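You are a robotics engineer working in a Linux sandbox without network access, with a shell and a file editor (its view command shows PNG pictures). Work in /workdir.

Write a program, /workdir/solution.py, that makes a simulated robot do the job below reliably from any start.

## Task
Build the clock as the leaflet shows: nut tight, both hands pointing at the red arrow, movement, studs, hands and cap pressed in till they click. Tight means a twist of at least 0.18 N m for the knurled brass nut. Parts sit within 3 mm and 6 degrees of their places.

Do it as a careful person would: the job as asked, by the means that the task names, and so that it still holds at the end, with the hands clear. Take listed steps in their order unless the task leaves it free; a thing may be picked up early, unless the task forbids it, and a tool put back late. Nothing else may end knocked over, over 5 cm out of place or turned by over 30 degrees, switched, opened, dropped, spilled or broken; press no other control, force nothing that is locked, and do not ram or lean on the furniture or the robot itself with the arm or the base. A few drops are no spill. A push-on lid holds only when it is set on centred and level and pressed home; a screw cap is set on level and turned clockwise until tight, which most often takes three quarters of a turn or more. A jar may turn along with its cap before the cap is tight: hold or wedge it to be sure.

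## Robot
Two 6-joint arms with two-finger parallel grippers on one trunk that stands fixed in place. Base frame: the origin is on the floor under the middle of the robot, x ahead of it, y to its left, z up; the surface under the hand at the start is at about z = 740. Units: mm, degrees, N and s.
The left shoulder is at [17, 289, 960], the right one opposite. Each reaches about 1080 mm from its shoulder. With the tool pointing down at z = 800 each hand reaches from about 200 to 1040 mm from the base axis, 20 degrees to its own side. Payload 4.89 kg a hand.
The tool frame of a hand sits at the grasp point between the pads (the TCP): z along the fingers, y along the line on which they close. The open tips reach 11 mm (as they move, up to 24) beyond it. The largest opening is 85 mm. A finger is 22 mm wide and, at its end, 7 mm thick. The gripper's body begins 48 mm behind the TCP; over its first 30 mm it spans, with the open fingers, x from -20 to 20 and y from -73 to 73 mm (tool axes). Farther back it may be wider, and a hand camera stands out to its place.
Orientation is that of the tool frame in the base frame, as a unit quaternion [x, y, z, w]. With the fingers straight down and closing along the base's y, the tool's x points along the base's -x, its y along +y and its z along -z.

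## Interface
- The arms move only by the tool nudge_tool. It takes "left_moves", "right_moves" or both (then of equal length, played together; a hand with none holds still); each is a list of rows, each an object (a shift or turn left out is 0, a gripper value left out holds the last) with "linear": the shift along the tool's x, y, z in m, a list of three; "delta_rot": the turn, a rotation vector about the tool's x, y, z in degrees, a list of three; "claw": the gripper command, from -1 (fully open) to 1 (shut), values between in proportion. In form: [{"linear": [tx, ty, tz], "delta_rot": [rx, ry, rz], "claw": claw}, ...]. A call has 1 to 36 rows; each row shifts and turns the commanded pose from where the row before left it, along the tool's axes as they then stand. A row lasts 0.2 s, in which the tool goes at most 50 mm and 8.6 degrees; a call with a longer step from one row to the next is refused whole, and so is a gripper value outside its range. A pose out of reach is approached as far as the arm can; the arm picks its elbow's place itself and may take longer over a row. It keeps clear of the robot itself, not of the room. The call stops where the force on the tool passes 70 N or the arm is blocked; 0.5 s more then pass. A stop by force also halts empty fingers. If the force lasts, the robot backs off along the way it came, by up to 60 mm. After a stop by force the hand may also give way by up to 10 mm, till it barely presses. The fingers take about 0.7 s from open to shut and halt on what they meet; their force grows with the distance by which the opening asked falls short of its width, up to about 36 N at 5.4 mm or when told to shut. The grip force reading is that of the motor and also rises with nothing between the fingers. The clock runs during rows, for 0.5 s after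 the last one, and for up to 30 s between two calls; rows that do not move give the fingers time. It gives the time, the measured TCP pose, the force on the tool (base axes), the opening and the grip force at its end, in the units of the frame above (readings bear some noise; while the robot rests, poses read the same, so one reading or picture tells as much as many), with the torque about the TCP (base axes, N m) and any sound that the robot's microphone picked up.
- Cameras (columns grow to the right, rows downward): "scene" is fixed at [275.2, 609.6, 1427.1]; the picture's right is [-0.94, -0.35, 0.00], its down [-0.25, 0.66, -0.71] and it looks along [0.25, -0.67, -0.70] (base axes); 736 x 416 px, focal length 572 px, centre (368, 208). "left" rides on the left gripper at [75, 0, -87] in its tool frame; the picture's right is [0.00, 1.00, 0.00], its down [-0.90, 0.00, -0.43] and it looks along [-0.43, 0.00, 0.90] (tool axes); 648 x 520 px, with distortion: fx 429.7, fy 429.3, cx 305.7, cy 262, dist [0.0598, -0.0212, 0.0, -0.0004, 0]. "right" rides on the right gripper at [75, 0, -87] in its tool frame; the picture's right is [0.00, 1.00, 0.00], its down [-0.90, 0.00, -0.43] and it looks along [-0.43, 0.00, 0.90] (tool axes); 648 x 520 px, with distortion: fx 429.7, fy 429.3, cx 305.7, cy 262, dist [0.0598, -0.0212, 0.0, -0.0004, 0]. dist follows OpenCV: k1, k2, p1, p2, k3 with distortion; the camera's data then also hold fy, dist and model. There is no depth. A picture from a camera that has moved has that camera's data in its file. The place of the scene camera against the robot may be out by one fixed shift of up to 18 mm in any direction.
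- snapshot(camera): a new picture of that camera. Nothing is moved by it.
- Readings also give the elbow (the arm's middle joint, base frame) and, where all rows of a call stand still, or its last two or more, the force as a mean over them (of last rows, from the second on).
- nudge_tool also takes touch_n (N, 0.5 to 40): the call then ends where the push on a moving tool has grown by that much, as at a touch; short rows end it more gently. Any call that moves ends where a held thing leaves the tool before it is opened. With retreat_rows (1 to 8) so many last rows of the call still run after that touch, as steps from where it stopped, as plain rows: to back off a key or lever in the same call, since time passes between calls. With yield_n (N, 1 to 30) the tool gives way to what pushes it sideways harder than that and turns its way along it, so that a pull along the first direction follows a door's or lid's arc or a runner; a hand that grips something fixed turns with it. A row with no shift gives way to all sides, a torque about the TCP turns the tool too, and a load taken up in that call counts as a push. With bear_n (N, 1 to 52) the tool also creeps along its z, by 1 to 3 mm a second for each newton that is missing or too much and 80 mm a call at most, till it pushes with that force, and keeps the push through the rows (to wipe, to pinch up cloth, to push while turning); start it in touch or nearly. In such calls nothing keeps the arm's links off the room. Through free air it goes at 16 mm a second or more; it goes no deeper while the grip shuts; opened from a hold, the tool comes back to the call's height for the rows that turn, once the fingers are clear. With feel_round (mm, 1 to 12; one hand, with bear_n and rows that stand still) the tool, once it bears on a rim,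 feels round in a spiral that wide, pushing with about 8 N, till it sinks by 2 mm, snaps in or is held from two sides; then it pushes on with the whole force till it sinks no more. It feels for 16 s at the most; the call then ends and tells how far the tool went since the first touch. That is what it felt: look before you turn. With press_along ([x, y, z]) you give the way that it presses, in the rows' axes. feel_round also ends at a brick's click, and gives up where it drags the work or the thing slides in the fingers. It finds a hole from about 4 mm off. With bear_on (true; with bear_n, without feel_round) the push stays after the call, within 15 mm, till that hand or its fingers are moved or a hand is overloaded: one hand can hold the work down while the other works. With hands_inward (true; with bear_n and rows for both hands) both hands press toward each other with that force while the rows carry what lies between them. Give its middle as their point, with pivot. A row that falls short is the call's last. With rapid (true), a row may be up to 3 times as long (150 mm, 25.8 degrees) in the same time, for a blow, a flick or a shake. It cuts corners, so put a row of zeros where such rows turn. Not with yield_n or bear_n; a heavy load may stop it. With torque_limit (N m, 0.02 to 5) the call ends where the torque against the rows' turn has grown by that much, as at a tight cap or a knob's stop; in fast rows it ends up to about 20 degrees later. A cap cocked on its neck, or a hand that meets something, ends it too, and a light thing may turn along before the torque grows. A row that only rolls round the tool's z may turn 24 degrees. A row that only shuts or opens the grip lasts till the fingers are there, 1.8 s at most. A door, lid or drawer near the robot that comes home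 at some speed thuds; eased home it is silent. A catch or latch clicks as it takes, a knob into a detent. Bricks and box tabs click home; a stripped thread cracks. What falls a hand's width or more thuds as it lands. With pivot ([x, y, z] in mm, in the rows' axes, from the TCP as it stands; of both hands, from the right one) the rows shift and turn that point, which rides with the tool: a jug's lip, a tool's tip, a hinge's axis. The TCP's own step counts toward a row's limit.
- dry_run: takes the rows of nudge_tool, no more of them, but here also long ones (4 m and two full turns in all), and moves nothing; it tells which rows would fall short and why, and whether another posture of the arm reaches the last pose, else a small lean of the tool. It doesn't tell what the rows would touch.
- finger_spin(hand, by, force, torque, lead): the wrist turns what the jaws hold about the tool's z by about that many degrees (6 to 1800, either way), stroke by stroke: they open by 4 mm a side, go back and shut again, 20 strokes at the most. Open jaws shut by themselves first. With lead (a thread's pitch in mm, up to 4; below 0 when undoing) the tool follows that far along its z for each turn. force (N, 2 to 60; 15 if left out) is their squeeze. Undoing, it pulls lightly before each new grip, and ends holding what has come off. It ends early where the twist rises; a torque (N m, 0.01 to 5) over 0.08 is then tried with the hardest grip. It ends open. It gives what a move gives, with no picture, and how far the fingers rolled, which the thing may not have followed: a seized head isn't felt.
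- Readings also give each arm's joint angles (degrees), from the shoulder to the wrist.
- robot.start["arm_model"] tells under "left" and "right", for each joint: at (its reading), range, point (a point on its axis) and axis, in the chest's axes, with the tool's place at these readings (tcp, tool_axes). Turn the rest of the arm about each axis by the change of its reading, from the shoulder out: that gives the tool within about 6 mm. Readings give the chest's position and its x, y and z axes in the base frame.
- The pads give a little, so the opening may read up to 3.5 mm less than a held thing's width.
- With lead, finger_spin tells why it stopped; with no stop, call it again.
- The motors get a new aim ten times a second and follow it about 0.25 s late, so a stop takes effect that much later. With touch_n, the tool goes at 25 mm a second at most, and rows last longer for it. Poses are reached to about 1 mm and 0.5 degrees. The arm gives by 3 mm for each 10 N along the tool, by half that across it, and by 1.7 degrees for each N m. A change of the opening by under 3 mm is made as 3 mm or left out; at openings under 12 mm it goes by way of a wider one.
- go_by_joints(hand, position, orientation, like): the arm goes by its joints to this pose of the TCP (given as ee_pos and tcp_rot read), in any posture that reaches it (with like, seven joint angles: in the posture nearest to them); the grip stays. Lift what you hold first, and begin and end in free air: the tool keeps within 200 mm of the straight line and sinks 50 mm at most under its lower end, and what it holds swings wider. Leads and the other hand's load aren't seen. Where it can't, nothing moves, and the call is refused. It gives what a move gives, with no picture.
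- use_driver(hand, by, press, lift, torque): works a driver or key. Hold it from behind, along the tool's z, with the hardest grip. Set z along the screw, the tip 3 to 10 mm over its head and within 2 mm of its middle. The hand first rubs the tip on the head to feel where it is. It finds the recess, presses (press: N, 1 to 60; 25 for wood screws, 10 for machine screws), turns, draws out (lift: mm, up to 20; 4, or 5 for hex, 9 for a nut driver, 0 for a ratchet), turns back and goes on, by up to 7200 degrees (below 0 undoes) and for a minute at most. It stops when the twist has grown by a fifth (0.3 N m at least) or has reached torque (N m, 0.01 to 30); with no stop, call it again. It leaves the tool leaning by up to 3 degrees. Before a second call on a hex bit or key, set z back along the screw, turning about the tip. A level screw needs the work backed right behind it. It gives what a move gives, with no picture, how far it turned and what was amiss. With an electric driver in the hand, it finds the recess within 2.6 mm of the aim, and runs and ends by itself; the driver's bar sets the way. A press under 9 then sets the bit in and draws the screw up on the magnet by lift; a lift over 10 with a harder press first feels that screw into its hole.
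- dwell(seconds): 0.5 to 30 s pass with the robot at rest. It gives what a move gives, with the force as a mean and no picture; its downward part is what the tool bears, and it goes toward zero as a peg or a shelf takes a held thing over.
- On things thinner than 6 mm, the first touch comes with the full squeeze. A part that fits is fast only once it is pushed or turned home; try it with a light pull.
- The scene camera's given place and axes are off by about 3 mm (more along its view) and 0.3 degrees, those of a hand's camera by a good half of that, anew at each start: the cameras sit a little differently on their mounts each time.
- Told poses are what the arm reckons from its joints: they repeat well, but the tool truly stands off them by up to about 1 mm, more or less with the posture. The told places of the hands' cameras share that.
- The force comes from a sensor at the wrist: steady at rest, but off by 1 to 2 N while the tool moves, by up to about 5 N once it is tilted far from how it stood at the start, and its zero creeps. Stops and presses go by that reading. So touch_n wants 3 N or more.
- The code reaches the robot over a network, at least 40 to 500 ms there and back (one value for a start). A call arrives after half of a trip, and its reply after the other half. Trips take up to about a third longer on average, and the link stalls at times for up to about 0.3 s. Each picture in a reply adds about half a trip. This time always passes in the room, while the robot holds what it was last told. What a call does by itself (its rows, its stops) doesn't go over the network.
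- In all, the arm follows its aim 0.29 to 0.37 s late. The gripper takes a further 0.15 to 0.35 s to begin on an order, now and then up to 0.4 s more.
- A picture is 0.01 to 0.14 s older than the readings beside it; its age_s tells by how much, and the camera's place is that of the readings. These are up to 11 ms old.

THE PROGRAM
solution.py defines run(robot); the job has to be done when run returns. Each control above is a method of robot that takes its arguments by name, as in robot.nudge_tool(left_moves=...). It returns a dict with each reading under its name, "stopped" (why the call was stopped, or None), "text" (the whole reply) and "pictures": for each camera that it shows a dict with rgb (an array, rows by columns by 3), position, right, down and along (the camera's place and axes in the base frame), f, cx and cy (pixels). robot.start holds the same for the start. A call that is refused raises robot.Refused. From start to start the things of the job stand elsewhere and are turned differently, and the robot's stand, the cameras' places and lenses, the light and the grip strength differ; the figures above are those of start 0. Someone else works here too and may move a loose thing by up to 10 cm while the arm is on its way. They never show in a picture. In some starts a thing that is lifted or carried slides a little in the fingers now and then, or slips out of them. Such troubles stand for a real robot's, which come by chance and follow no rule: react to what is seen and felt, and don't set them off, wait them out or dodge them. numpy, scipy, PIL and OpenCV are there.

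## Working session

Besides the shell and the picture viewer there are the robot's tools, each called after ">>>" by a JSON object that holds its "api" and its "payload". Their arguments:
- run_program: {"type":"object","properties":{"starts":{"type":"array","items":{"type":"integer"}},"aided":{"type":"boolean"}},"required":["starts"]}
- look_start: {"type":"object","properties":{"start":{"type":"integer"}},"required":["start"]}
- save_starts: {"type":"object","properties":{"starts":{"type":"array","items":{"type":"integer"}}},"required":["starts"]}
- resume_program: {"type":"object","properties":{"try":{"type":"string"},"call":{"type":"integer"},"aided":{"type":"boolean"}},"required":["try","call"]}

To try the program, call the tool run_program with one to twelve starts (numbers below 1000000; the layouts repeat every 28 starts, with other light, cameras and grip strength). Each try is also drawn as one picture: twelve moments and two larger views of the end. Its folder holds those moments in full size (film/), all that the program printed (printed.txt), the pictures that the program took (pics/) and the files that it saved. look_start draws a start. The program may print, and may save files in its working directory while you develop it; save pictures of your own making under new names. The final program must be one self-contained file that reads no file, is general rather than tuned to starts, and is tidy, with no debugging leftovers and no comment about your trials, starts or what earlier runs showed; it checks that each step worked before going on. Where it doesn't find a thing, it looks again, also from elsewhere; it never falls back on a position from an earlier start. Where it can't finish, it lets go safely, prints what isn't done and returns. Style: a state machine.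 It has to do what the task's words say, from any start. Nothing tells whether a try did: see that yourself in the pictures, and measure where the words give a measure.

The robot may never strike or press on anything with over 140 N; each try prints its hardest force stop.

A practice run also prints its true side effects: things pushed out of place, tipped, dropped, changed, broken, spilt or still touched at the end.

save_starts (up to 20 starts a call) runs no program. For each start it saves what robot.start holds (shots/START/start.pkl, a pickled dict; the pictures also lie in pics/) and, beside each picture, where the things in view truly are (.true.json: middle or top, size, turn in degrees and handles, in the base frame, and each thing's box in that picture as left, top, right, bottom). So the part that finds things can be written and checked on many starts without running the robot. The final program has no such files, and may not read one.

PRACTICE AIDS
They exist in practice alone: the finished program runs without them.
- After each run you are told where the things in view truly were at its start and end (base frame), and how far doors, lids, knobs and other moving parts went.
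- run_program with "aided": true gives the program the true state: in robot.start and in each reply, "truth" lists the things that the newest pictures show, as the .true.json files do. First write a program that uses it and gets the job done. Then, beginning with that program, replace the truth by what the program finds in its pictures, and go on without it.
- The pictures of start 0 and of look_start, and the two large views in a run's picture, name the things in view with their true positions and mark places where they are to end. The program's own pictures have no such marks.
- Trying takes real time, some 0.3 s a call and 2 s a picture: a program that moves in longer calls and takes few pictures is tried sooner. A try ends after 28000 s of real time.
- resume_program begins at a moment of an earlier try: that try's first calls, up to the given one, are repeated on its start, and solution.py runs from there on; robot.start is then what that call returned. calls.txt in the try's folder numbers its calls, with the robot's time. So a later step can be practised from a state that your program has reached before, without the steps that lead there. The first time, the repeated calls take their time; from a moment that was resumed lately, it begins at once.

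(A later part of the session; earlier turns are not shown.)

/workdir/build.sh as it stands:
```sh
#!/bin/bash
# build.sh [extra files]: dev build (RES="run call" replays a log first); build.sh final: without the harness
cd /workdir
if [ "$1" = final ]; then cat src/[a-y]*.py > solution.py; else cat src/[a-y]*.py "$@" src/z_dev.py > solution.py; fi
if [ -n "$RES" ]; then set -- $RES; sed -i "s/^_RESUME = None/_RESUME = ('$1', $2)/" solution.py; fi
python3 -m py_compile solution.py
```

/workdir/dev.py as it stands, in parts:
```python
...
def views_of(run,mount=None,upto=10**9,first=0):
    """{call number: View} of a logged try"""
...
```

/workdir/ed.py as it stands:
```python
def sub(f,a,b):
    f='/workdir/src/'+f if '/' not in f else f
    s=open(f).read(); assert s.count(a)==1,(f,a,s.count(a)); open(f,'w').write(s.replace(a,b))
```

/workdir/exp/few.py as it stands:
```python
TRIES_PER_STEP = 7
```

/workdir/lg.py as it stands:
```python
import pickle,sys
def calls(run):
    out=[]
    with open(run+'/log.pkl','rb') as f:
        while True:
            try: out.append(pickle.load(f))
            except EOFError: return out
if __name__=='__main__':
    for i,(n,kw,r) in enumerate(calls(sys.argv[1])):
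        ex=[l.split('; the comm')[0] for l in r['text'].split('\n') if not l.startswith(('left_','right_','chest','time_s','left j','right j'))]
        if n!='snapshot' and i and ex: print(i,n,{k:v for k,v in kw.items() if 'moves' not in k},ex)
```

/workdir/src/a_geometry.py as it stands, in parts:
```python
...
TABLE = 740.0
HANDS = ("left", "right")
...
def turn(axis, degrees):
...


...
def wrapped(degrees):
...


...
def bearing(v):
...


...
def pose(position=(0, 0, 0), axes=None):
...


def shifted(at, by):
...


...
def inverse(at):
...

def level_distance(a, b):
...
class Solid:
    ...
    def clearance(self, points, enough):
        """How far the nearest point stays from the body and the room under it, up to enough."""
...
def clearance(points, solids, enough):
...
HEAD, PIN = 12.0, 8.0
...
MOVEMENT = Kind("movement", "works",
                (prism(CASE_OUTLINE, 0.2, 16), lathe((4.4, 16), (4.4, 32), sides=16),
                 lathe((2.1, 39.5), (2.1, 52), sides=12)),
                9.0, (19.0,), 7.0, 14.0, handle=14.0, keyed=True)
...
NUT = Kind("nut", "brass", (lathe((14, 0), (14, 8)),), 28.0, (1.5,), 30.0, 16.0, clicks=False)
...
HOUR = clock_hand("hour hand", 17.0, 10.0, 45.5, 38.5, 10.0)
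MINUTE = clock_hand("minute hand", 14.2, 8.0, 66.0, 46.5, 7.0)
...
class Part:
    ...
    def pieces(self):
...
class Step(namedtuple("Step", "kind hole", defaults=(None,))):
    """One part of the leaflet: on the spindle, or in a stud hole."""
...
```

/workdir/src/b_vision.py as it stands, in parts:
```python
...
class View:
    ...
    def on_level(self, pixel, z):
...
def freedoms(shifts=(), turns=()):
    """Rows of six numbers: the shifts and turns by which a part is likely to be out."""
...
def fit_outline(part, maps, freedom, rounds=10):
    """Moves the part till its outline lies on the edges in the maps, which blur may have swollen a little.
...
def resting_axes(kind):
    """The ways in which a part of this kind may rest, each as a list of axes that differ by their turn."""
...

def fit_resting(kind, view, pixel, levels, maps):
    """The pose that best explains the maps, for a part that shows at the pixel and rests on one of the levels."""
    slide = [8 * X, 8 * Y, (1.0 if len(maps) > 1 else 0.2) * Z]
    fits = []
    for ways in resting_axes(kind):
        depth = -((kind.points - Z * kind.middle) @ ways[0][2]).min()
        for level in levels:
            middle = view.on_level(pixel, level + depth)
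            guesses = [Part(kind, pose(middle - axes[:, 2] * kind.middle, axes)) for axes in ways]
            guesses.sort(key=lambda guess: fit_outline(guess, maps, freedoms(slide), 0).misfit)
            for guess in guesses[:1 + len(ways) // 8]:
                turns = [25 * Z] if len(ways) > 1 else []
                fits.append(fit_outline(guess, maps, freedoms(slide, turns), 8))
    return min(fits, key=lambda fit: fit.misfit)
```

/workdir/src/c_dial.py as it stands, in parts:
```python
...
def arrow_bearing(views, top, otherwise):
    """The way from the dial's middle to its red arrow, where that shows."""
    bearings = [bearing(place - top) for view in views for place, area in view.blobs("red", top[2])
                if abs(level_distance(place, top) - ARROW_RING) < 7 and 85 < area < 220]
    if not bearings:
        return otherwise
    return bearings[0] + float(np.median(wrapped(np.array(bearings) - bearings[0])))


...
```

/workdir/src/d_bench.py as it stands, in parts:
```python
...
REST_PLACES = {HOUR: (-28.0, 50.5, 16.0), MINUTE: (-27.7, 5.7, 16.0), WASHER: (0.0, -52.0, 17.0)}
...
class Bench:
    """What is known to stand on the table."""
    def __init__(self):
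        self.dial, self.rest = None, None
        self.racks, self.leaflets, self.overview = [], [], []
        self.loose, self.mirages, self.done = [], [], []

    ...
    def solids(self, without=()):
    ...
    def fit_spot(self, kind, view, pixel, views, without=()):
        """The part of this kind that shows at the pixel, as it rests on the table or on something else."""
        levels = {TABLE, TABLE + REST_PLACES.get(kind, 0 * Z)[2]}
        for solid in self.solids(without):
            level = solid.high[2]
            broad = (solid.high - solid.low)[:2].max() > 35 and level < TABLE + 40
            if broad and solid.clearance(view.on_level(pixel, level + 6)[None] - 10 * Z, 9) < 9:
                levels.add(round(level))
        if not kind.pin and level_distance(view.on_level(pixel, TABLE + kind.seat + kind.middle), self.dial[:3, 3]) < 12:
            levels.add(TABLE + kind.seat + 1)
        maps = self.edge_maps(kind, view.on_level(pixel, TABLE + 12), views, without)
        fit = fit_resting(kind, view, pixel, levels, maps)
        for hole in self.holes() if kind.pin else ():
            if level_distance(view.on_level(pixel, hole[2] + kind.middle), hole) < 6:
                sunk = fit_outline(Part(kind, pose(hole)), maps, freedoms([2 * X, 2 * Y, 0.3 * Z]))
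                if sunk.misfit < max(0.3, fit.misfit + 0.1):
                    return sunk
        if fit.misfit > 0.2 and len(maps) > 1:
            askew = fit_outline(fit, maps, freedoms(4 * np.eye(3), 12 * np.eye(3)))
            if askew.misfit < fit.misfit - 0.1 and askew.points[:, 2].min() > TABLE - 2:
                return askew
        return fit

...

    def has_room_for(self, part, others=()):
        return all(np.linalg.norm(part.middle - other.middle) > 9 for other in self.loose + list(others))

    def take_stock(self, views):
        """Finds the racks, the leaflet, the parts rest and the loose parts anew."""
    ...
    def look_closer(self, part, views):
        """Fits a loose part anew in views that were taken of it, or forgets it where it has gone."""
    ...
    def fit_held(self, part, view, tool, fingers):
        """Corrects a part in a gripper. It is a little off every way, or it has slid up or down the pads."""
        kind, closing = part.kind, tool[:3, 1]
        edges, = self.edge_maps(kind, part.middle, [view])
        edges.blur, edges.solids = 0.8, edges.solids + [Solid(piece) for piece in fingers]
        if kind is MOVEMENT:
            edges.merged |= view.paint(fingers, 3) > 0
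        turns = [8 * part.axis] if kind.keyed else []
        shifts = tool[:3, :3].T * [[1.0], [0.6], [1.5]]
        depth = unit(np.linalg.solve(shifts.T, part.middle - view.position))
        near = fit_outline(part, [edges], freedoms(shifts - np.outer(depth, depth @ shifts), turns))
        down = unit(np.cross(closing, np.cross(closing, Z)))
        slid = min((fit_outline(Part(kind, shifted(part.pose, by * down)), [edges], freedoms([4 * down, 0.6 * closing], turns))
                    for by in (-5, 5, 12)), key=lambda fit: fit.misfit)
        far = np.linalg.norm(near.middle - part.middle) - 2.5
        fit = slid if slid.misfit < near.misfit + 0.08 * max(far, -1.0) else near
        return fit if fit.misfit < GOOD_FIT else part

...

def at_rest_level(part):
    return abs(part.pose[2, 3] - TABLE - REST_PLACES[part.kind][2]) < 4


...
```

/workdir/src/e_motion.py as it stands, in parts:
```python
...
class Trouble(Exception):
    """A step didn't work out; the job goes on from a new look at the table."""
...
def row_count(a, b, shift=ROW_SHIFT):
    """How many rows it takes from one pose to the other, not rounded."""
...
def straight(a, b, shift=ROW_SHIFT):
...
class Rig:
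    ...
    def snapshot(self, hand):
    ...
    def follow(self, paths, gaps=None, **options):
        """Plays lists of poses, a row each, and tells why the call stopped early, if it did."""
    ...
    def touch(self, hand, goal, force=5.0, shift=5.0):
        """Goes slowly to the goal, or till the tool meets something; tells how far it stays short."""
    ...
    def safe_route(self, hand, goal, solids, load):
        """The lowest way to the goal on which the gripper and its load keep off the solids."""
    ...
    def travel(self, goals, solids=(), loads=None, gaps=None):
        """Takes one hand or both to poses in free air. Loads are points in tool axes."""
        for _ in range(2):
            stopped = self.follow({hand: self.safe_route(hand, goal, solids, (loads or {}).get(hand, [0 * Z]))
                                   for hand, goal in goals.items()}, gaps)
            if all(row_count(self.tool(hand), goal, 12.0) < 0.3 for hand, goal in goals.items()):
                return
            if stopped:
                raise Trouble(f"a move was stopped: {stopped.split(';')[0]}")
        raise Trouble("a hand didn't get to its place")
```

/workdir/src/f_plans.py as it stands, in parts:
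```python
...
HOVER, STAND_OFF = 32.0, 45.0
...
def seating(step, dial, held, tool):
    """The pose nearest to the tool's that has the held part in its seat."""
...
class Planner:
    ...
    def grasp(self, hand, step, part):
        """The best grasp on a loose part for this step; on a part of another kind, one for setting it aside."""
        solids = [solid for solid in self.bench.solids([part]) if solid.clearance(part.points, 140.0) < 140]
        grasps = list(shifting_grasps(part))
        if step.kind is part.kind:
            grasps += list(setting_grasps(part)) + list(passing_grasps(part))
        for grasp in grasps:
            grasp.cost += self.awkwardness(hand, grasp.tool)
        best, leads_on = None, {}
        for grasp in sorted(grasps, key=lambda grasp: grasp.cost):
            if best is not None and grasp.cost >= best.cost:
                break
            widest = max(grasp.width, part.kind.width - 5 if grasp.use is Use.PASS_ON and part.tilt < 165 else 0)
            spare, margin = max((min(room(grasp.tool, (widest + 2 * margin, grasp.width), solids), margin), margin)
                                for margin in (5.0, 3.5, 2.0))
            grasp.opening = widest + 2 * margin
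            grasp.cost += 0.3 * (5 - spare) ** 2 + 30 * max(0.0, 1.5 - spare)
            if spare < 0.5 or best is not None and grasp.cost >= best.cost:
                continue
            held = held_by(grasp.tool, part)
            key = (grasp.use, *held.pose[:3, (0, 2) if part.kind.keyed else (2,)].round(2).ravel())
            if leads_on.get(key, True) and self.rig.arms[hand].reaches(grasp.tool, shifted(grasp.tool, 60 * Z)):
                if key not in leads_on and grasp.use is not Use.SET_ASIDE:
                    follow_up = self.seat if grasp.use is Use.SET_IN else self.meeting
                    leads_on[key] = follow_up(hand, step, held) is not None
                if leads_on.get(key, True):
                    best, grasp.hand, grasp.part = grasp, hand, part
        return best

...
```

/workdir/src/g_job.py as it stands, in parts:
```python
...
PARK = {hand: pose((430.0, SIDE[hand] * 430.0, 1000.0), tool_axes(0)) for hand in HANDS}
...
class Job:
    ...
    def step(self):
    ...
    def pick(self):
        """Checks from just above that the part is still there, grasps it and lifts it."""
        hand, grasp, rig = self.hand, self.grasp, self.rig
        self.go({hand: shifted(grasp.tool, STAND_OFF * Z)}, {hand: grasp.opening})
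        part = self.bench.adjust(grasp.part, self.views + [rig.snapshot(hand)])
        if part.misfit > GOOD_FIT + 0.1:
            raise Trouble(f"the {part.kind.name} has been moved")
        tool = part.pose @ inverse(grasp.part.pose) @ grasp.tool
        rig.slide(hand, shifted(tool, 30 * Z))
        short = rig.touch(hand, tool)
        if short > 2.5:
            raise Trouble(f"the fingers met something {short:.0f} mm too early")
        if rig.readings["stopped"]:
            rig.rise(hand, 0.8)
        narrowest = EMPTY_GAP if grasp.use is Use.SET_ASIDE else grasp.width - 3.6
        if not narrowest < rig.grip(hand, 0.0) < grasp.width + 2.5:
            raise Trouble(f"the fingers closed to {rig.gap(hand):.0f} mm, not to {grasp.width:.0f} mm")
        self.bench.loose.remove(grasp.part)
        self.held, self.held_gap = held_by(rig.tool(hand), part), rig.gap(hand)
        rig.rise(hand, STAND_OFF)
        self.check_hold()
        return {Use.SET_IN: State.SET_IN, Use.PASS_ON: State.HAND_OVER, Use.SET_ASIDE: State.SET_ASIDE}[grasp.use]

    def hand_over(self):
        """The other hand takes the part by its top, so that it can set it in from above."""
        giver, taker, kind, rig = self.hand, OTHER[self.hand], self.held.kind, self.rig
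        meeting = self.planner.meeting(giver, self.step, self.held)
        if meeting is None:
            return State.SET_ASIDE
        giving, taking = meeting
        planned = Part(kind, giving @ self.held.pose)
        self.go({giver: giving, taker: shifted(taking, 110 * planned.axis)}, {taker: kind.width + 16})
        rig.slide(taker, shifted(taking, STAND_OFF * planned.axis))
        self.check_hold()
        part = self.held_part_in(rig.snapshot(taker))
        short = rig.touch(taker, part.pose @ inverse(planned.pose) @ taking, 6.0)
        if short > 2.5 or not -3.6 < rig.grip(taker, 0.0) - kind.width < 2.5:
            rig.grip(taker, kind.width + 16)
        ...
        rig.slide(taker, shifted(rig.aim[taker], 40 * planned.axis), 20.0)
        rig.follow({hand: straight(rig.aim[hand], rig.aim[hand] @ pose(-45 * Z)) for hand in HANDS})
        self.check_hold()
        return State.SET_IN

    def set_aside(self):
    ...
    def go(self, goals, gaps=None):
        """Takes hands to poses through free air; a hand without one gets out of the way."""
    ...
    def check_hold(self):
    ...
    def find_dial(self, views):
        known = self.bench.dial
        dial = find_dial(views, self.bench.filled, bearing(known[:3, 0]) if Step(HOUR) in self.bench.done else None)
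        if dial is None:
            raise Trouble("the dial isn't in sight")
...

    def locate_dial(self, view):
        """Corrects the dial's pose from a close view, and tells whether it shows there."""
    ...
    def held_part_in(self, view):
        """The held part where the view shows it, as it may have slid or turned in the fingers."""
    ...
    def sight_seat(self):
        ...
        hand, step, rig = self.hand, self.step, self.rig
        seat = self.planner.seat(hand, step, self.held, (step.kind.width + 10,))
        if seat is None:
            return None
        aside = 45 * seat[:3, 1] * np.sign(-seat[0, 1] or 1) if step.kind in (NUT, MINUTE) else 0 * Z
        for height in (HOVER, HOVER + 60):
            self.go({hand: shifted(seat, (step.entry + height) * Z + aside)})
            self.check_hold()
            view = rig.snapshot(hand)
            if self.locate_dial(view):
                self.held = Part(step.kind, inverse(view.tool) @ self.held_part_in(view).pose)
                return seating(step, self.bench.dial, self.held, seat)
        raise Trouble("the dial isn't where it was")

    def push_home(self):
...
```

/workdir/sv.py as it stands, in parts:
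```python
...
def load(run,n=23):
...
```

```bash
cd /workdir; cat > e1.py <<'E'
from ed import sub
sub('b_vision.py','''def fit_resting(kind, view, pixel, levels, maps):
    """The pose that best explains the maps, for a part that shows at the pixel and rests on one of the levels."""
    slide = [8 * X, 8 * Y, (1.0 if len(maps) > 1 else 0.2) * Z]
    fits = []
    for ways in resting_axes(kind):
        depth = -((kind.points - Z * kind.middle) @ ways[0][2]).min()
        for level in levels:
            middle = view.on_level(pixel, level + depth)
            guesses = [Part(kind, pose(middle - axes[:, 2] * kind.middle, axes)) for axes in ways]
            guesses.sort(key=lambda guess: fit_outline(guess, maps, freedoms(slide), 0).misfit)
            for guess in guesses[:1 + len(ways) // 8]:
                turns = [25 * Z] if len(ways) > 1 else []
                fits.append(fit_outline(guess, maps, freedoms(slide, turns), 8))
    return min(fits, key=lambda fit: fit.misfit)
''','''def resting_fits(kind, view, pixel, level, maps):
    """Fits to the maps for a part that shows at the pixel, in each way that it may rest on the level."""
    slide = [8 * X, 8 * Y, (1.0 if len(maps) > 1 else 0.2) * Z]
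    on_foot = [(ways, -((kind.points - Z * kind.middle) @ ways[0][2]).min()) for ways in resting_axes(kind)]
    hanging = [([np.eye(3)], kind.middle)] if kind.pin and level > TABLE + PIN else []
    for ways, depth in on_foot + hanging:
        middle = view.on_level(pixel, level + depth)
        guesses = [Part(kind, pose(middle - axes[:, 2] * kind.middle, axes)) for axes in ways]
        guesses.sort(key=lambda guess: fit_outline(guess, maps, freedoms(slide), 0).misfit)
        for guess in guesses[:1 + len(ways) // 8]:
            fit = fit_outline(guess, maps, freedoms(slide, [25 * Z] if len(ways) > 1 else []), 8)
            yield Part(kind, shifted(fit.pose, max(0.0, middle[2] - fit.middle[2]) * Z), fit.misfit)
''')
sub('d_bench.py','''        levels = {TABLE, TABLE + REST_PLACES.get(kind, 0 * Z)[2]}
        for solid in self.solids(without):
''','''        levels, solids = {TABLE, TABLE + REST_PLACES.get(kind, 0 * Z)[2]}, self.solids(without)
        for solid in solids:
''')
sub('d_bench.py','''        fit = fit_resting(kind, view, pixel, levels, maps)
''','''        fit = min((fit for level in levels for fit in resting_fits(kind, view, pixel, level, maps)),
                  key=lambda fit: fit.misfit + 0.08 * overlap(fit, solids))
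''')
sub('d_bench.py','''def at_rest_level(part):''','''def overlap(part, solids):
    """How deep the part's main piece lies in a solid, beyond what the fits may be out by."""
    corners = part.pieces[0]
    points = np.vstack([corners, (corners + np.roll(corners, len(corners) // 8, axis=0)) / 2])
    return max(0.0, -1.5 - min(solid.clearance(points, 0.0) for solid in solids)) if solids else 0.0


def at_rest_level(part):''')
sub('d_bench.py','''        near = fit_outline(part, [edges], freedoms(shifts - np.outer(depth, depth @ shifts), turns))
''','''        freedom = freedoms(shifts - np.outer(depth, depth @ shifts), turns)
        near = fit_outline(part, [edges], freedom)
        for spin in (90, 180, 270) if kind is MOVEMENT and not fingers else ():
            spun = fit_outline(Part(kind, part.pose @ pose(axes=turn(Z, spin))), [edges], freedom)
            near = spun if spun.misfit < near.misfit - 0.07 else near
''')
sub('c_dial.py','85 < area < 220','55 < area < 240')
sub('g_job.py','''        known = self.bench.dial
        dial = find_dial(views, self.bench.filled, bearing(known[:3, 0]) if Step(HOUR) in self.bench.done else None)
''','''        known = self.bench.dial
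        dial = find_dial(views, self.bench.filled, bearing(known[:3, 0]) if self.bench.done else None)
''')
sub('g_job.py','''        seat = self.planner.seat(hand, step, self.held, (step.kind.width + 10,))
        if seat is None:
            return None
        aside = 45 * seat[:3, 1] * np.sign(-seat[0, 1] or 1) if step.kind in (NUT, MINUTE) else 0 * Z
        for height in (HOVER, HOVER + 60):
            self.go({hand: shifted(seat, (step.entry + height) * Z + aside)})
            self.check_hold()
            view = rig.snapshot(hand)
            if self.locate_dial(view):
                self.held = Part(step.kind, inverse(view.tool) @ self.held_part_in(view).pose)
                return seating(step, self.bench.dial, self.held, seat)
        raise Trouble("the dial isn't where it was")
''','''        for height in (HOVER, HOVER + 15, HOVER + 60):
            planned = self.planner.seat(hand, step, self.held, (step.kind.width + 10,))
            if planned is None:
                return None
            aside = 45 * planned[:3, 1] * np.sign(-planned[0, 1] or 1) if step.kind in (NUT, MINUTE) else 0 * Z
            self.go({hand: shifted(planned, (step.entry + height) * Z + aside)})
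            self.check_hold()
            view = rig.snapshot(hand)
            if self.locate_dial(view):
                self.held = Part(step.kind, inverse(view.tool) @ self.held_part_in(view).pose)
                seat = seating(step, self.bench.dial, self.held, planned)
                if row_count(planned, seat) < 3:
                    return seat
        raise Trouble("the dial isn't where it was")
''')
sub('g_job.py','''        rig.follow({hand: straight(rig.aim[hand], rig.aim[hand] @ pose(-45 * Z)) for hand in HANDS})
        self.check_hold()
''','''        rig.follow({hand: straight(rig.aim[hand], rig.aim[hand] @ pose(-45 * Z)) for hand in HANDS})
        rig.travel({giver: PARK[giver]}, self.bench.solids())
        self.check_hold()
''')
sub('e_motion.py','''        """Takes one hand or both to poses in free air. Loads are points in tool axes."""
        for _ in range(2):
            stopped = self.follow({hand: self.safe_route(hand, goal, solids, (loads or {}).get(hand, [0 * Z]))
                                   for hand, goal in goals.items()}, gaps)
            if all(''','''        """Takes hands to poses in free air: together, and if they hinder each other, one by one.

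        Loads are points in tool axes.
        """
        for hands in [list(goals)] + [[hand] for hand in list(goals)[::-1] * 2]:
            stopped = self.follow({hand: self.safe_route(hand, goals[hand], solids, (loads or {}).get(hand, [0 * Z]))
                                   for hand in hands}, gaps)
            if all(''')
sub('f_plans.py','''        if step.kind is part.kind:
            grasps +=''','''        if step.kind is part.kind and not self.bench.was_missed(part):
            grasps +=''')
sub('d_bench.py','''self.loose, self.mirages, self.done = [], [], []''','''self.loose, self.mirages, self.misses, self.done = [], [], [], []''')
sub('d_bench.py','''    def has_room_for(''','''    def was_missed(self, part):
        """True after every other grasp that failed on it, so that it isn't always tried in the same way."""
        return sum(level_distance(place, part.middle) < 10 for place in self.misses) % 2 == 1

    def has_room_for(''')
sub('g_job.py','''        rig.slide(hand, shifted(tool, 30 * Z))
        short = rig.touch(hand, tool)
''','''        rig.slide(hand, shifted(tool, 30 * Z))
        self.bench.misses.append(part.middle)
        short = rig.touch(hand, tool)
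''')
sub('g_job.py','''        self.bench.loose.remove(grasp.part)
        self.held,''','''        self.bench.misses.pop()
        self.bench.loose.remove(grasp.part)
        self.held,''')
E
python3 e1.py; cat > t.py <<'E'
from dev import *
import pickle
def vv(run,a,b):
    m=pickle.load(open(f'runs/{run}/mount.pkl','rb'))
    return [v for i,v in views_of('runs/'+run,m,b,a).items() if i>=a]
def stock(run):
    vs=vv(run,0,23)[:13]; be=Bench(); be.dial=find_dial(vs[-6:]); t=time.time(); be.take_stock(vs); print(run,len(be.loose),'%.0fs'%(time.time()-t)); return be
def sh(p): return p and (p.kind.name,p.pose[:3,3].round(1),round(p.tilt),round(p.misfit,2))
be=stock('025_start4'); print(sh(be.look_closer([p for p in be.loose if p.kind is HOUR][0],vv('025_start4',450,454)[-2:])))
be=stock('025_start11'); p=min(be.loose,key=lambda p:level_distance(p.middle,(567,-299))); print(sh(p)); print(sh(be.look_closer(p,vv('025_start11',205,209)[-2:])))
for run,c in (('025_start9',43),('025_start9',87),('025_start13',43),('025_start4',43),('025_start43',43),('025_start16',35),('025_start11',35)):
    v=vv(run,c,c)[-1]; L=calls('runs/'+run); tr=[t for t in v.truth if 'movem' in t['name']][0]; d=[t for t in v.truth if 'dial' in t['name']][0]
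    be.dial=pose(np.r_[d['centre'][:2],740],turn(Z,d['yaw']+90)); be.loose=[]; be.racks=[]; be.rest=None;be.leaflets=[]
    p=Part(MOVEMENT,pose(np.array(tr['centre'])-26*Z,turn(Z,d['yaw']+90)))
    f=be.fit_held(p,v,v.tool,[]); print(run,c,'true off',round(wrapped(tr['yaw']-d['yaw'])),'fit',round(wrapped(bearing(f.pose[:3,0])-d['yaw']-90)),round(f.misfit,2))
    for s in (90,180,270):
        f=be.fit_held(Part(MOVEMENT,p.pose@pose(axes=turn(Z,s))),v,v.tool,[]); print('     from',s,round(wrapped(bearing(f.pose[:3,0])-d['yaw']-90)),round(f.misfit,2),end='')
    print()
E
python3 t.py
```

```text
025_start4 19 29s
('hour hand', array([ 666.2, -129.2,  756. ]), 0, 0.22)
025_start11 19 23s
('teal stud', array([ 567.2, -298.7,  758. ]), 0, 0.07)
('teal stud', array([ 566.9, -299.3,  758. ]), 0, 0.1)
025_start9 43 true off -91 fit 177 0.17
     from 90 177 0.17     from 180 177 0.17     from 270 -91 0.14
025_start9 87 true off 0 fit 2 0.16
     from 90 2 0.16     from 180 2 0.16     from 270 2 0.16
025_start13 43 true off -6 fit -3 0.06
     from 90 -3 0.06     from 180 -3 0.06     from 270 -3 0.06
025_start4 43 true off -2 fit -1 0.1
     from 90 -1 0.1     from 180 -1 0.1     from 270 -1 0.1
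025_start43 43 true off -3 fit 0 0.09
     from 90 0 0.09     from 180 0 0.09     from 270 0 0.09
025_start16 35 true off 0 fit 1 0.11
     from 90 92 0.16     from 180 1 0.11     from 270 1 0.11
025_start11 35 true off 0 fit 1 0.08
     from 90 1 0.08     from 180 1 0.08     from 270 1 0.08
```

```bash
cd /workdir; cat > e1.py <<'E'
from ed import sub
sub('d_bench.py','''        near = fit_outline(part, [edges], freedom)
        for spin in (90, 180, 270) if kind is MOVEMENT and not fingers else ():
            spun = fit_outline(Part(kind, part.pose @ pose(axes=turn(Z, spin))), [edges], freedom)
            near = spun if spun.misfit < near.misfit - 0.07 else near
''','''        spins = (0, 90, 180, 270) if kind is MOVEMENT and not fingers else (0,)
        fits = {spin: fit_outline(Part(kind, part.pose @ pose(axes=turn(Z, spin))), [edges], freedom) for spin in spins}
        near = fits[min(spins, key=lambda spin: fits[spin].misfit + 0.05 * bool(spin))]
''')
E
python3 e1.py; echo "TRIES_PER_STEP = 10" > exp/few.py; ./build.sh exp/trace.py exp/few.py
```

```text
(no output)
```

>>> {"api": "run_program", "payload": {"starts": [30,31,33,34,36,38,40,42,45,46,47,48], "aided": true}}

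```text
start 30: the program ran to its end; ended at 1340 s after 524 calls; force stops 0; side effects: none; picture: runs/026_start30/film.png
truly, at the start (base frame, mm): marbled clock dial middle [702.0, -34.0, 748.0], turned -85.0 degrees; yellow centre cover middle [442.0, 274.0, 745.0], turned 109.0 degrees; steel washer middle [714.0, -294.0, 758.0], turned -90.0 degrees; small orange stud middle [480.0, 251.0, 748.0], turned -79.0 degrees; large teal stud middle [481.0, 118.0, 760.0], turned -106.0 degrees; small orange stud middle [449.0, 48.0, 748.0], turned -108.0 degrees; small orange stud middle [634.0, 196.0, 748.0], turned 150.0 degrees; small orange stud middle [521.0, 106.0, 760.0], turned -106.0 degrees; large teal stud middle [619.0, 145.0, 750.0], turned -51.0 degrees; small orange stud middle [495.0, -177.0, 748.0], turned -65.0 degrees; small orange stud middle [541.0, -220.0, 760.0], turned -90.0 degrees; large teal stud middle [579.0, -319.0, 750.0], turned -148.0 degrees; large teal stud middle [583.0, -178.0, 760.0], turned -90.0 degrees; small orange stud middle [618.0, -245.0, 748.0], turned 91.0 degrees; small orange stud middle [583.0, -262.0, 760.0], turned -90.0 degrees; clock movement middle [760.0, 190.0, 758.0], turned 66.0 degrees
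truly, at the end (base frame, mm): marbled clock dial middle [700.0, -33.0, 748.0], turned -86.0 degrees; yellow centre cover middle [700.0, -32.0, 762.0], turned 98.0 degrees; small orange stud middle [733.0, 36.0, 758.0], turned 105.0 degrees; large teal stud middle [623.0, -39.0, 758.0], turned -102.0 degrees; small orange stud middle [764.0, 10.0, 758.0], turned -101.0 degrees; small orange stud middle [631.0, 0.0, 758.0], turned 127.0 degrees; small orange stud middle [770.0, -66.0, 758.0], turned -132.0 degrees; large teal stud middle [706.0, -110.0, 758.0], turned -62.0 degrees; small orange stud middle [656.0, 30.0, 758.0], turned 127.0 degrees; small orange stud middle [744.0, -97.0, 758.0], turned -83.0 degrees; large teal stud middle [694.0, 43.0, 758.0], turned -144.0 degrees; large teal stud middle [777.0, -27.0, 758.0], turned -85.0 degrees; small orange stud middle [637.0, -77.0, 758.0], turned -106.0 degrees; small orange stud middle [667.0, -103.0, 758.0], turned -85.0 degrees; clock movement middle [700.0, -33.0, 773.0], turned -85.0 degrees; knurled brass nut middle [700.0, -33.0, 774.0], turned 9.0 degrees
real time 2225 s, cpu 147 s

start 31: the program ran to its end; ended at 378 s after 116 calls; force stops 0; side effects: none; picture: runs/026_start31/film.png
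truly, at the start (base frame, mm): marbled clock dial middle [768.0, 24.0, 748.0], turned -85.0 degrees; yellow centre cover middle [908.0, 386.0, 745.0], turned -36.0 degrees; steel washer middle [830.0, -276.0, 758.0], turned -91.0 degrees; small orange stud middle [614.0, 303.0, 748.0], turned -171.0 degrees; large teal stud middle [691.0, 230.0, 760.0], turned -90.0 degrees; small orange stud middle [657.0, 177.0, 748.0], turned 89.0 degrees; small orange stud middle [733.0, 272.0, 760.0], turned -90.0 degrees; small orange stud middle [768.0, 258.0, 748.0], turned 34.0 degrees; large teal stud middle [733.0, 188.0, 760.0], turned -90.0 degrees; small orange stud middle [624.0, -78.0, 748.0], turned -146.0 degrees; small orange stud middle [601.0, -154.0, 748.0], turned 79.0 degrees; large teal stud middle [586.0, -208.0, 750.0], turned -99.0 degrees; large teal stud middle [725.0, -116.0, 760.0], turned -87.0 degrees; small orange stud middle [727.0, -158.0, 760.0], turned -87.0 degrees; small orange stud middle [734.0, -249.0, 750.0], turned -178.0 degrees; clock movement middle [857.0, 204.0, 758.0], turned -30.0 degrees
truly, at the end (base frame, mm): marbled clock dial middle [768.0, 24.0, 748.0], turned -85.0 degrees; yellow centre cover middle [908.0, 386.0, 745.0], turned -36.0 degrees; steel washer middle [830.0, -276.0, 758.0], turned -91.0 degrees; small orange stud middle [614.0, 303.0, 748.0], turned -171.0 degrees; large teal stud middle [691.0, 230.0, 760.0], turned -90.0 degrees; small orange stud middle [657.0, 177.0, 748.0], turned 89.0 degrees; small orange stud middle [733.0, 272.0, 760.0], turned -90.0 degrees; small orange stud middle [768.0, 258.0, 748.0], turned 34.0 degrees; large teal stud middle [733.0, 188.0, 760.0], turned -90.0 degrees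; small orange stud middle [624.0, -78.0, 748.0], turned -146.0 degrees; small orange stud middle [601.0, -154.0, 748.0], turned 79.0 degrees; large teal stud middle [586.0, -208.0, 750.0], turned -99.0 degrees; large teal stud middle [725.0, -116.0, 760.0], turned -87.0 degrees; small orange stud middle [727.0, -158.0, 760.0], turned -87.0 degrees; small orange stud middle [734.0, -249.0, 750.0], turned -178.0 degrees; clock movement middle [768.0, 24.0, 773.0], turned -86.0 degrees
real time 1102 s, cpu 183 s

start 33: the simulator could not run this start; take another

start 34: the program ran to its end; ended at 1334 s after 544 calls; force stops 0; side effects: none; picture: runs/026_start34/film.png
truly, at the start (base frame, mm): marbled clock dial middle [777.0, 19.0, 748.0], turned 171.0 degrees; yellow centre cover middle [476.0, 245.0, 745.0], turned -22.0 degrees; steel washer middle [804.0, -270.0, 758.0], turned -113.0 degrees; small orange stud middle [661.0, 250.0, 760.0], turned -83.0 degrees; large teal stud middle [510.0, 76.0, 750.0], turned 76.0 degrees; small orange stud middle [671.0, 167.0, 760.0], turned -83.0 degrees; small orange stud middle [702.0, 255.0, 760.0], turned -83.0 degrees; small orange stud middle [743.0, 220.0, 748.0], turned -39.0 degrees; large teal stud middle [713.0, 172.0, 760.0], turned -83.0 degrees; small orange stud middle [604.0, -115.0, 748.0], turned -156.0 degrees; small orange stud middle [641.0, -170.0, 760.0], turned -90.0 degrees; large teal stud middle [462.0, -225.0, 750.0], turned 24.0 degrees; large teal stud middle [683.0, -128.0, 760.0], turned -90.0 degrees; small orange stud middle [683.0, -170.0, 760.0], turned -90.0 degrees; small orange stud middle [710.0, -264.0, 748.0], turned 3.0 degrees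; clock movement middle [827.0, 206.0, 758.0], turned 60.0 degrees
truly, at the end (base frame, mm): marbled clock dial middle [778.0, 19.0, 748.0], turned 171.0 degrees; yellow centre cover middle [778.0, 20.0, 762.0], turned -32.0 degrees; small orange stud middle [826.0, 79.0, 758.0], turned -89.0 degrees; large teal stud middle [790.0, 95.0, 758.0], turned 82.0 degrees; small orange stud middle [730.0, -41.0, 758.0], turned -90.0 degrees; small orange stud middle [750.0, 91.0, 758.0], turned -91.0 degrees; small orange stud middle [806.0, -52.0, 758.0], turned -23.0 degrees; large teal stud middle [766.0, -57.0, 758.0], turned -91.0 degrees; small orange stud middle [838.0, -29.0, 758.0], turned -100.0 degrees; small orange stud middle [718.0, 67.0, 758.0], turned -83.0 degrees; large teal stud middle [854.0, 8.0, 758.0], turned 30.0 degrees; large teal stud middle [702.0, 31.0, 758.0], turned -83.0 degrees; small orange stud middle [706.0, -9.0, 758.0], turned -37.0 degrees; small orange stud middle [850.0, 47.0, 758.0], turned -141.0 degrees; knurled brass nut middle [778.0, 19.0, 774.0], turned -166.0 degrees; short hour hand middle [775.0, 1.0, 782.0], turned 171.0 degrees
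real time 2270 s, cpu 171 s

start 36: the program ran to its end; ended at 1561 s after 651 calls; force stops 0; side effects: none; picture: runs/026_start36/film.png
truly, at the start (base frame, mm): marbled clock dial middle [670.0, 23.0, 748.0], turned -175.0 degrees; yellow centre cover middle [842.0, 22.0, 745.0], turned -39.0 degrees; steel washer middle [875.0, -220.0, 758.0], turned -87.0 degrees; small orange stud middle [607.0, 302.0, 748.0], turned 174.0 degrees; large teal stud middle [633.0, 226.0, 760.0], turned -91.0 degrees; small orange stud middle [632.0, 184.0, 760.0], turned -91.0 degrees; small orange stud middle [755.0, 322.0, 748.0], turned 84.0 degrees; small orange stud middle [789.0, 239.0, 748.0], turned -162.0 degrees; large teal stud middle [800.0, 194.0, 750.0], turned -110.0 degrees; small orange stud middle [617.0, -122.0, 748.0], turned -165.0 degrees; small orange stud middle [612.0, -165.0, 748.0], turned -72.0 degrees; large teal stud middle [689.0, -203.0, 760.0], turned -92.0 degrees; large teal stud middle [774.0, -116.0, 750.0], turned -91.0 degrees; small orange stud middle [733.0, -163.0, 760.0], turned -92.0 degrees; small orange stud middle [770.0, -251.0, 750.0], turned 47.0 degrees; clock movement middle [849.0, 112.0, 758.0], turned 115.0 degrees
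truly, at the end (base frame, mm): marbled clock dial middle [670.0, 22.0, 748.0], turned -176.0 degrees; yellow centre cover middle [670.0, 22.0, 762.0], turned -36.0 degrees; small orange stud middle [733.0, 66.0, 758.0], turned 101.0 degrees; large teal stud middle [675.0, -55.0, 758.0], turned -103.0 degrees; small orange stud middle [636.0, -47.0, 758.0], turned -104.0 degrees; small orange stud middle [713.0, -41.0, 758.0], turned -97.0 degrees; small orange stud middle [703.0, 92.0, 758.0], turned 111.0 degrees; large teal stud middle [664.0, 99.0, 758.0], turned 28.0 degrees; small orange stud middle [600.0, 56.0, 758.0], turned -137.0 degrees; small orange stud middle [626.0, 86.0, 758.0], turned -68.0 degrees; large teal stud middle [593.0, 16.0, 758.0], turned -87.0 degrees; large teal stud middle [746.0, 28.0, 758.0], turned -38.0 degrees; small orange stud middle [606.0, -21.0, 758.0], turned -132.0 degrees; small orange stud middle [739.0, -11.0, 758.0], turned 95.0 degrees; knurled brass nut middle [670.0, 22.0, 774.0], turned 117.0 degrees; short hour hand middle [671.0, 4.0, 782.0], turned -176.0 degrees
real time 2546 s, cpu 230 s

start 38: the simulator could not run this start; take another

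start 40: the program ran to its end; ended at 1047 s after 485 calls; force stops 0; side effects: none; picture: runs/026_start40/film.png
truly, at the start (base frame, mm): marbled clock dial middle [660.0, -23.0, 748.0], turned -88.0 degrees; yellow centre cover middle [706.0, 233.0, 745.0], turned -9.0 degrees; steel washer middle [713.0, -314.0, 758.0], turned -95.0 degrees; small orange stud middle [486.0, 239.0, 748.0], turned 70.0 degrees; large teal stud middle [541.0, 180.0, 760.0], turned -90.0 degrees; small orange stud middle [473.0, 137.0, 748.0], turned -63.0 degrees; small orange stud middle [635.0, 239.0, 748.0], turned 150.0 degrees; small orange stud middle [641.0, 195.0, 748.0], turned 56.0 degrees; large teal stud middle [583.0, 138.0, 760.0], turned -90.0 degrees; small orange stud middle [484.0, -197.0, 748.0], turned -51.0 degrees; small orange stud middle [546.0, -228.0, 760.0], turned -97.0 degrees; large teal stud middle [456.0, -331.0, 750.0], turned -127.0 degrees; large teal stud middle [592.0, -191.0, 760.0], turned -97.0 degrees; small orange stud middle [588.0, -233.0, 760.0], turned -97.0 degrees; small orange stud middle [597.0, -316.0, 748.0], turned -32.0 degrees; clock movement middle [670.0, 124.0, 758.0], turned -132.0 degrees
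truly, at the end (base frame, mm): marbled clock dial middle [659.0, -23.0, 748.0], turned -88.0 degrees; yellow centre cover middle [659.0, -22.0, 762.0], turned -23.0 degrees; small orange stud middle [725.0, 18.0, 758.0], turned 44.0 degrees; large teal stud middle [582.0, -25.0, 758.0], turned -88.0 degrees; small orange stud middle [594.0, -63.0, 758.0], turned 60.0 degrees; small orange stud middle [619.0, 43.0, 758.0], turned 126.0 degrees; small orange stud middle [623.0, -91.0, 758.0], turned 104.0 degrees; large teal stud middle [736.0, -21.0, 758.0], turned -88.0 degrees; small orange stud middle [591.0, 14.0, 758.0], turned -161.0 degrees; small orange stud middle [699.0, -88.0, 758.0], turned -96.0 degrees; large teal stud middle [657.0, 54.0, 758.0], turned -110.0 degrees; large teal stud middle [661.0, -100.0, 758.0], turned -95.0 degrees; small orange stud middle [727.0, -59.0, 758.0], turned -80.0 degrees; small orange stud middle [696.0, 45.0, 758.0], turned -36.0 degrees; knurled brass nut middle [659.0, -23.0, 774.0], turned -11.0 degrees; short hour hand middle [678.0, -22.0, 782.0], turned -87.0 degrees
real time 1937 s, cpu 150 s

start 42: the simulator could not run this start; take another

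start 45: the simulator could not run this start; take another

start 46: the program ran to its end; ended at 1302 s after 532 calls; force stops 0; side effects: none; picture: runs/026_start46/film.png
truly, at the start (base frame, mm): marbled clock dial middle [605.0, 48.0, 748.0], turned -90.0 degrees; yellow centre cover middle [834.0, 308.0, 745.0], turned 143.0 degrees; steel washer middle [765.0, -232.0, 758.0], turned -77.0 degrees; small orange stud middle [562.0, 350.0, 748.0], turned -110.0 degrees; large teal stud middle [464.0, 250.0, 750.0], turned 80.0 degrees; small orange stud middle [524.0, 200.0, 748.0], turned 138.0 degrees; small orange stud middle [682.0, 330.0, 748.0], turned 42.0 degrees; small orange stud middle [687.0, 226.0, 748.0], turned -31.0 degrees; large teal stud middle [633.0, 188.0, 760.0], turned -90.0 degrees; small orange stud middle [547.0, -75.0, 750.0], turned 76.0 degrees; small orange stud middle [529.0, -177.0, 750.0], turned -56.0 degrees; large teal stud middle [608.0, -263.0, 760.0], turned -82.0 degrees; large teal stud middle [661.0, -94.0, 750.0], turned -88.0 degrees; small orange stud middle [644.0, -215.0, 760.0], turned -82.0 degrees; small orange stud middle [650.0, -257.0, 760.0], turned -82.0 degrees; clock movement middle [764.0, 101.0, 758.0], turned -176.0 degrees
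truly, at the end (base frame, mm): marbled clock dial middle [605.0, 47.0, 748.0], turned -90.0 degrees; yellow centre cover middle [606.0, 47.0, 762.0], turned 127.0 degrees; small orange stud middle [672.0, 86.0, 758.0], turned 84.0 degrees; large teal stud middle [605.0, -30.0, 758.0], turned 81.0 degrees; small orange stud middle [539.0, 9.0, 758.0], turned 54.0 degrees; small orange stud middle [643.0, 114.0, 758.0], turned 122.0 degrees; small orange stud middle [538.0, 86.0, 758.0], turned 106.0 degrees; large teal stud middle [682.0, 48.0, 758.0], turned -105.0 degrees; small orange stud middle [567.0, -20.0, 758.0], turned 89.0 degrees; small orange stud middle [566.0, 114.0, 758.0], turned 159.0 degrees; large teal stud middle [528.0, 47.0, 758.0], turned -67.0 degrees; large teal stud middle [605.0, 124.0, 758.0], turned -73.0 degrees; small orange stud middle [672.0, 9.0, 758.0], turned -67.0 degrees; small orange stud middle [644.0, -19.0, 758.0], turned -67.0 degrees; knurled brass nut middle [605.0, 47.0, 774.0], turned -81.0 degrees; short hour hand middle [624.0, 48.0, 782.0], turned -89.0 degrees
real time 2198 s, cpu 144 s

start 47: the simulator could not run this start; take another

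start 48: the simulator could not run this start; take another
```

```bash
cd /workdir; ls runs | grep 026; df -h /workdir | tail -1; free -g | head -2; du -sh runs; cat > tr.sh <<'E'
#!/bin/bash
# tr.sh run...: troubles and the unusual
for r in "$@"; do [ -f runs/$r/notes.txt ] || continue; echo "== $r $(grep twist_nut runs/$r/notes.txt | awk '{printf "%s %s ", $3,$4}') aside:$(grep -c '\] SET_ASIDE' runs/$r/notes.txt) feel:$(grep -c feel_in runs/$r/notes.txt) $(grep 'fit_seat.*hand' runs/$r/notes.txt | tail -2 | awk '{printf "%s ", $8}') $(grep '\] PRESS' runs/$r/notes.txt | grep -v nut | cut -c1-26 | tr '\n' ';') $(grep -c 'crack\|thud' runs/$r/notes.txt)"; grep -v "^\[[0-9]*\]    \|^\[[0-9]*\] [A-Z_]* " runs/$r/notes.txt | sed 's/ stud at//g; s/ o.clock//g' | cut -c1-130; done
E
./tr.sh $(cd runs; ls -d 026_*); grep "take_stock\|look_closer\|errand" runs/026_start31/notes.txt | sed 's/\(ora\|tea\)([^)]*) *//g' | cut -c1-220 | head -12
```

```text
026_start30
026_start31
026_start33
026_start34
026_start36
026_start38
026_start40
026_start42
026_start45
026_start46
026_start47
026_start48
/dev/vda        252G  5.0G   77G   7% /
               total        used        free      shared  buff/cache   available
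Mem:               3           0           3           0           0           3
3.4G	runs
== 026_start30 True 0.11  aside:1 feel:4 -0.3 1.8   0
[346] orange 8: the orange stud has been moved
[523] The clock is built.
== 026_start31  aside:0 feel:1  [72] PRESS cover t186;[99] PRESS cover t296; 0
[50] cover: none is in sight that can be grasped
[61] cover: none is in sight that can be grasped
[77] cover: the finger tips find its seat -4 mm off its height
[88] cover: none is in sight that can be grasped
[104] cover: the finger tips find its seat -3 mm off its height
[115] Not done: cover, washer, nut, teal 12, teal 3, teal 6, teal 9, orange 1, orange 2, orange 4, orange 5, orange 7, orange 8, o
== 026_start33  aside:0 feel:0   0
== 026_start34 True 0.11  aside:4 feel:6 -1.3 -0.7  [495] PRESS hour hand t122; 0
[61] cover: a move was stopped: stopped in row 5 (left hand): the held thing left the tool
[62] cover: it slipped out of the fingers
[428] orange 11: a move was stopped: stopped in row 10 (left hand): the held thing left the tool
[543] The clock is built.
== 026_start36 True 0.16  aside:3 feel:6 -1.4 -0.6   0
[45] movement: it slipped out of the fingers
[83] movement: it doesn't go into its seat
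[251] teal 3: the fingers closed to 0 mm, not to 21 mm
[549] orange 11: it slipped out of the fingers
[650] The clock is built.
== 026_start38  aside:0 feel:0   0
== 026_start40 True 0.30  aside:0 feel:5 0.1 0.1   0
[484] The clock is built.
== 026_start42  aside:0 feel:0   0
== 026_start45  aside:0 feel:0   0
== 026_start46 True 0.12  aside:0 feel:6 0.9 0.9   0
[326] orange 7: the orange stud has been moved
[458] hour hand: it slipped out of the fingers
[531] The clock is built.
== 026_start47  aside:0 feel:0   0
== 026_start48  aside:0 feel:0   0
[23]    take_stock dial [767.5  23.  739.8] b4.8 racks 2 rest True n=18 mov(839,207,18 t90 m0.24) cap(748,-289,6 t0 m0.12) nut(632,-347,4 t0 m0.09) hou(802,-174,20 t0 m0.18) min(802,-218,20 t0 m0.22) was(829,-275,18 t0 m
[23]    errand G(left PASS_ON c15 open46 lean0 move([830.7 208.4 758. ] t90 b-12 m0.24))
[27]    look_closer move([831.9 208.7 758. ] t90 b-12 m0.23) err[-1.2  3.   0. ] y-30 t90
[50]    errand None
[61]    take_stock dial [766.3  24.6 739.8] b5.0 racks 2 rest True n=17 cap(749,-289,6 t0 m0.12) nut(632,-347,4 t0 m0.12) hou(802,-173,20 t0 m0.18) min(802,-218,20 t0 m0.19) was(831,-276,14 t0 m0.05) cpu21
[61]    errand None
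[72]    take_stock dial [766.9  24.7 738.7] b5.0 racks 2 rest True n=18 cov(908,384,5 t0 m0.08) cap(748,-289,6 t0 m0.14) nut(632,-347,4 t0 m0.09) hou(801,-174,20 t0 m0.18) min(800,-219,20 t0 m0.16) was(828,-275,18 t0 m0.
[88]    take_stock dial [766.   24.7 739.9] b5.0 racks 2 rest True n=17 cap(748,-289,6 t0 m0.10) nut(632,-347,4 t0 m0.11) hou(802,-174,20 t0 m0.20) min(802,-218,20 t0 m0.22) was(829,-275,18 t0 m0.10) cpu20
[88]    errand None
[99]    take_stock dial [766.2  23.5 740.8] b5.1 racks 2 rest True n=17 cap(749,-289,6 t0 m0.11) nut(632,-347,4 t0 m0.10) hou(802,-173,20 t0 m0.17) min(802,-218,20 t0 m0.19) was(829,-275,18 t0 m0.06) cpu19
[115]    take_stock dial [766.7  24.9 739. ] b5.1 racks 2 rest True n=18 cov(908,385,5 t0 m0.08) cap(748,-289,6 t0 m0.10) nut(632,-347,4 t0 m0.09) hou(801,-174,20 t0 m0.17) min(801,-219,20 t0 m0.18) was(828,-275,18 t0 m0
```

```bash
cd /workdir; cat > tw.py <<'E'
import sys,re
from lg import calls
import numpy as np
for run in sys.argv[1:]:
    L=calls('runs/'+run)
    for i,(n,k,r) in enumerate(L):
        if abs(k.get('torque_limit',0)-0.2)<0.05 and k['torque_limit']>0.15:
            h='right' if 'right_moves' in k else 'left'
            z=L[i-1][2][h+'_torque'][2]; o=[]
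            def yaw(r):
                t=[t for t in r.get('truth') or [] if 'nut' in t['name']]; return t[0]['yaw'] if t else np.nan
            j=i
            while j==i or (len(L[j][1].get(h+'_moves',[]))==3 and 'claw' not in L[j][1][h+'_moves'][0]):
                o.append('%.2f'%(L[j][2][h+'_torque'][2]-z)+('/%.0f'%yaw(L[j][2]) if yaw(L[j][2])==yaw(L[j][2]) else '')); j+=1
            print(run[4:],'grip %.0f'%L[i-2][2][h+'_grasp_force'],'zero %.2f'%z,'Fz %.0f'%L[i-1][2][h+'_wrist_force'][2],re.search(r'row \d+',r['stopped']).group(0) if r['stopped'] else 'NO STOP',' '.join(o))
E
python3 tw.py 026_start30 026_start34 026_start36 026_start40 026_start46 $(cd runs; ls -d 025_*); python3 - <<'E'
from lg import calls
L=calls('/workdir/runs/026_start30')
for i,(n,k,r) in enumerate(L):
    if k.get('torque_limit') and r['stopped']: print(i,k['torque_limit'],r['stopped'][:300], r['right_torque'] if 'right_moves' in k else r['left_torque'])
E
```

```text
start30 grip 24 zero -0.02 Fz 7 row 9 -0.06 0.15 0.17 0.15 0.15 0.17 0.19 0.19 0.15 0.14 0.13
start34 grip 29 zero -0.02 Fz 4 row 8 -0.18/-158 0.15/-161 0.17/-163 0.21/-163 0.17/-164 0.15/-164 0.18/-165 0.19/-165 0.18/-166 0.14/-166 0.13/-166
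start36 grip 28 zero 0.01 Fz 4 row 9 -0.09 0.15 0.17 0.24 0.14 0.15 0.18 0.18 0.20 0.17 0.15
start40 grip 43 zero 0.02 Fz 4 row 5 -0.10/0 0.14/-4 0.19/-6 0.17/-7 0.22/-8 0.25/-10 0.28/-12
start46 grip 28 zero -0.04 Fz 6 row 4 -0.11 0.19 0.21 0.19 0.18 0.19 0.22 0.24 0.20 0.19 0.16
start11 grip 22 zero -0.01 Fz 7 row 4 -0.13 0.17 0.16 0.13 0.18 0.16 0.18 0.15 0.16 0.20 0.22
start13 grip 37 zero -0.03 Fz 5 row 3 -0.16 0.18 0.24 0.26 0.23 0.21 0.22 0.27 0.35
start16 grip 44 zero -0.03 Fz 5 row 5 -0.09/15 0.13/13 0.18/11 0.21/9 0.25/7 0.30/4
start27 grip 39 zero 0.04 Fz 4 row 6 -0.14/49 0.11/46 0.17/45 0.21/42 0.26/40 0.20/38 0.19/38 0.23/37 0.24/37 0.26/36 0.28/36
start35 grip 31 zero 0.04 Fz 5 row 3 -0.26/83 0.18/80 0.19/78 0.25/76 0.17/75 0.15/75 0.12/75 0.14/74 0.18/74 0.19/74 0.21/73
start4 grip 36 zero 0.01 Fz 7 row 5 -0.22 0.14 0.19 0.21 0.26 0.25 0.25 0.24 0.23 0.26 0.27
start43 grip 38 zero -0.03 Fz 4 row 3 -0.25/-175 0.26/-175 0.22/-176 0.23/-176 0.21/-177 0.26/-177 0.30/-178
start9 grip 32 zero 0.00 Fz 7 row 5 -0.15 0.14 0.18 0.18 0.19 0.27 0.21 0.18 0.15 0.21 0.22
134 0.12 stopped in row 14 (right hand): the torque grew by the amount asked; the commanded pose is now the measured one [0.03, 0.05, -0.08]
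139 0.19999999999999998 stopped in row 9 (right hand): the torque grew by the amount asked; the commanded pose is now the measured one [-0.08, -0.01, -0.08]
```

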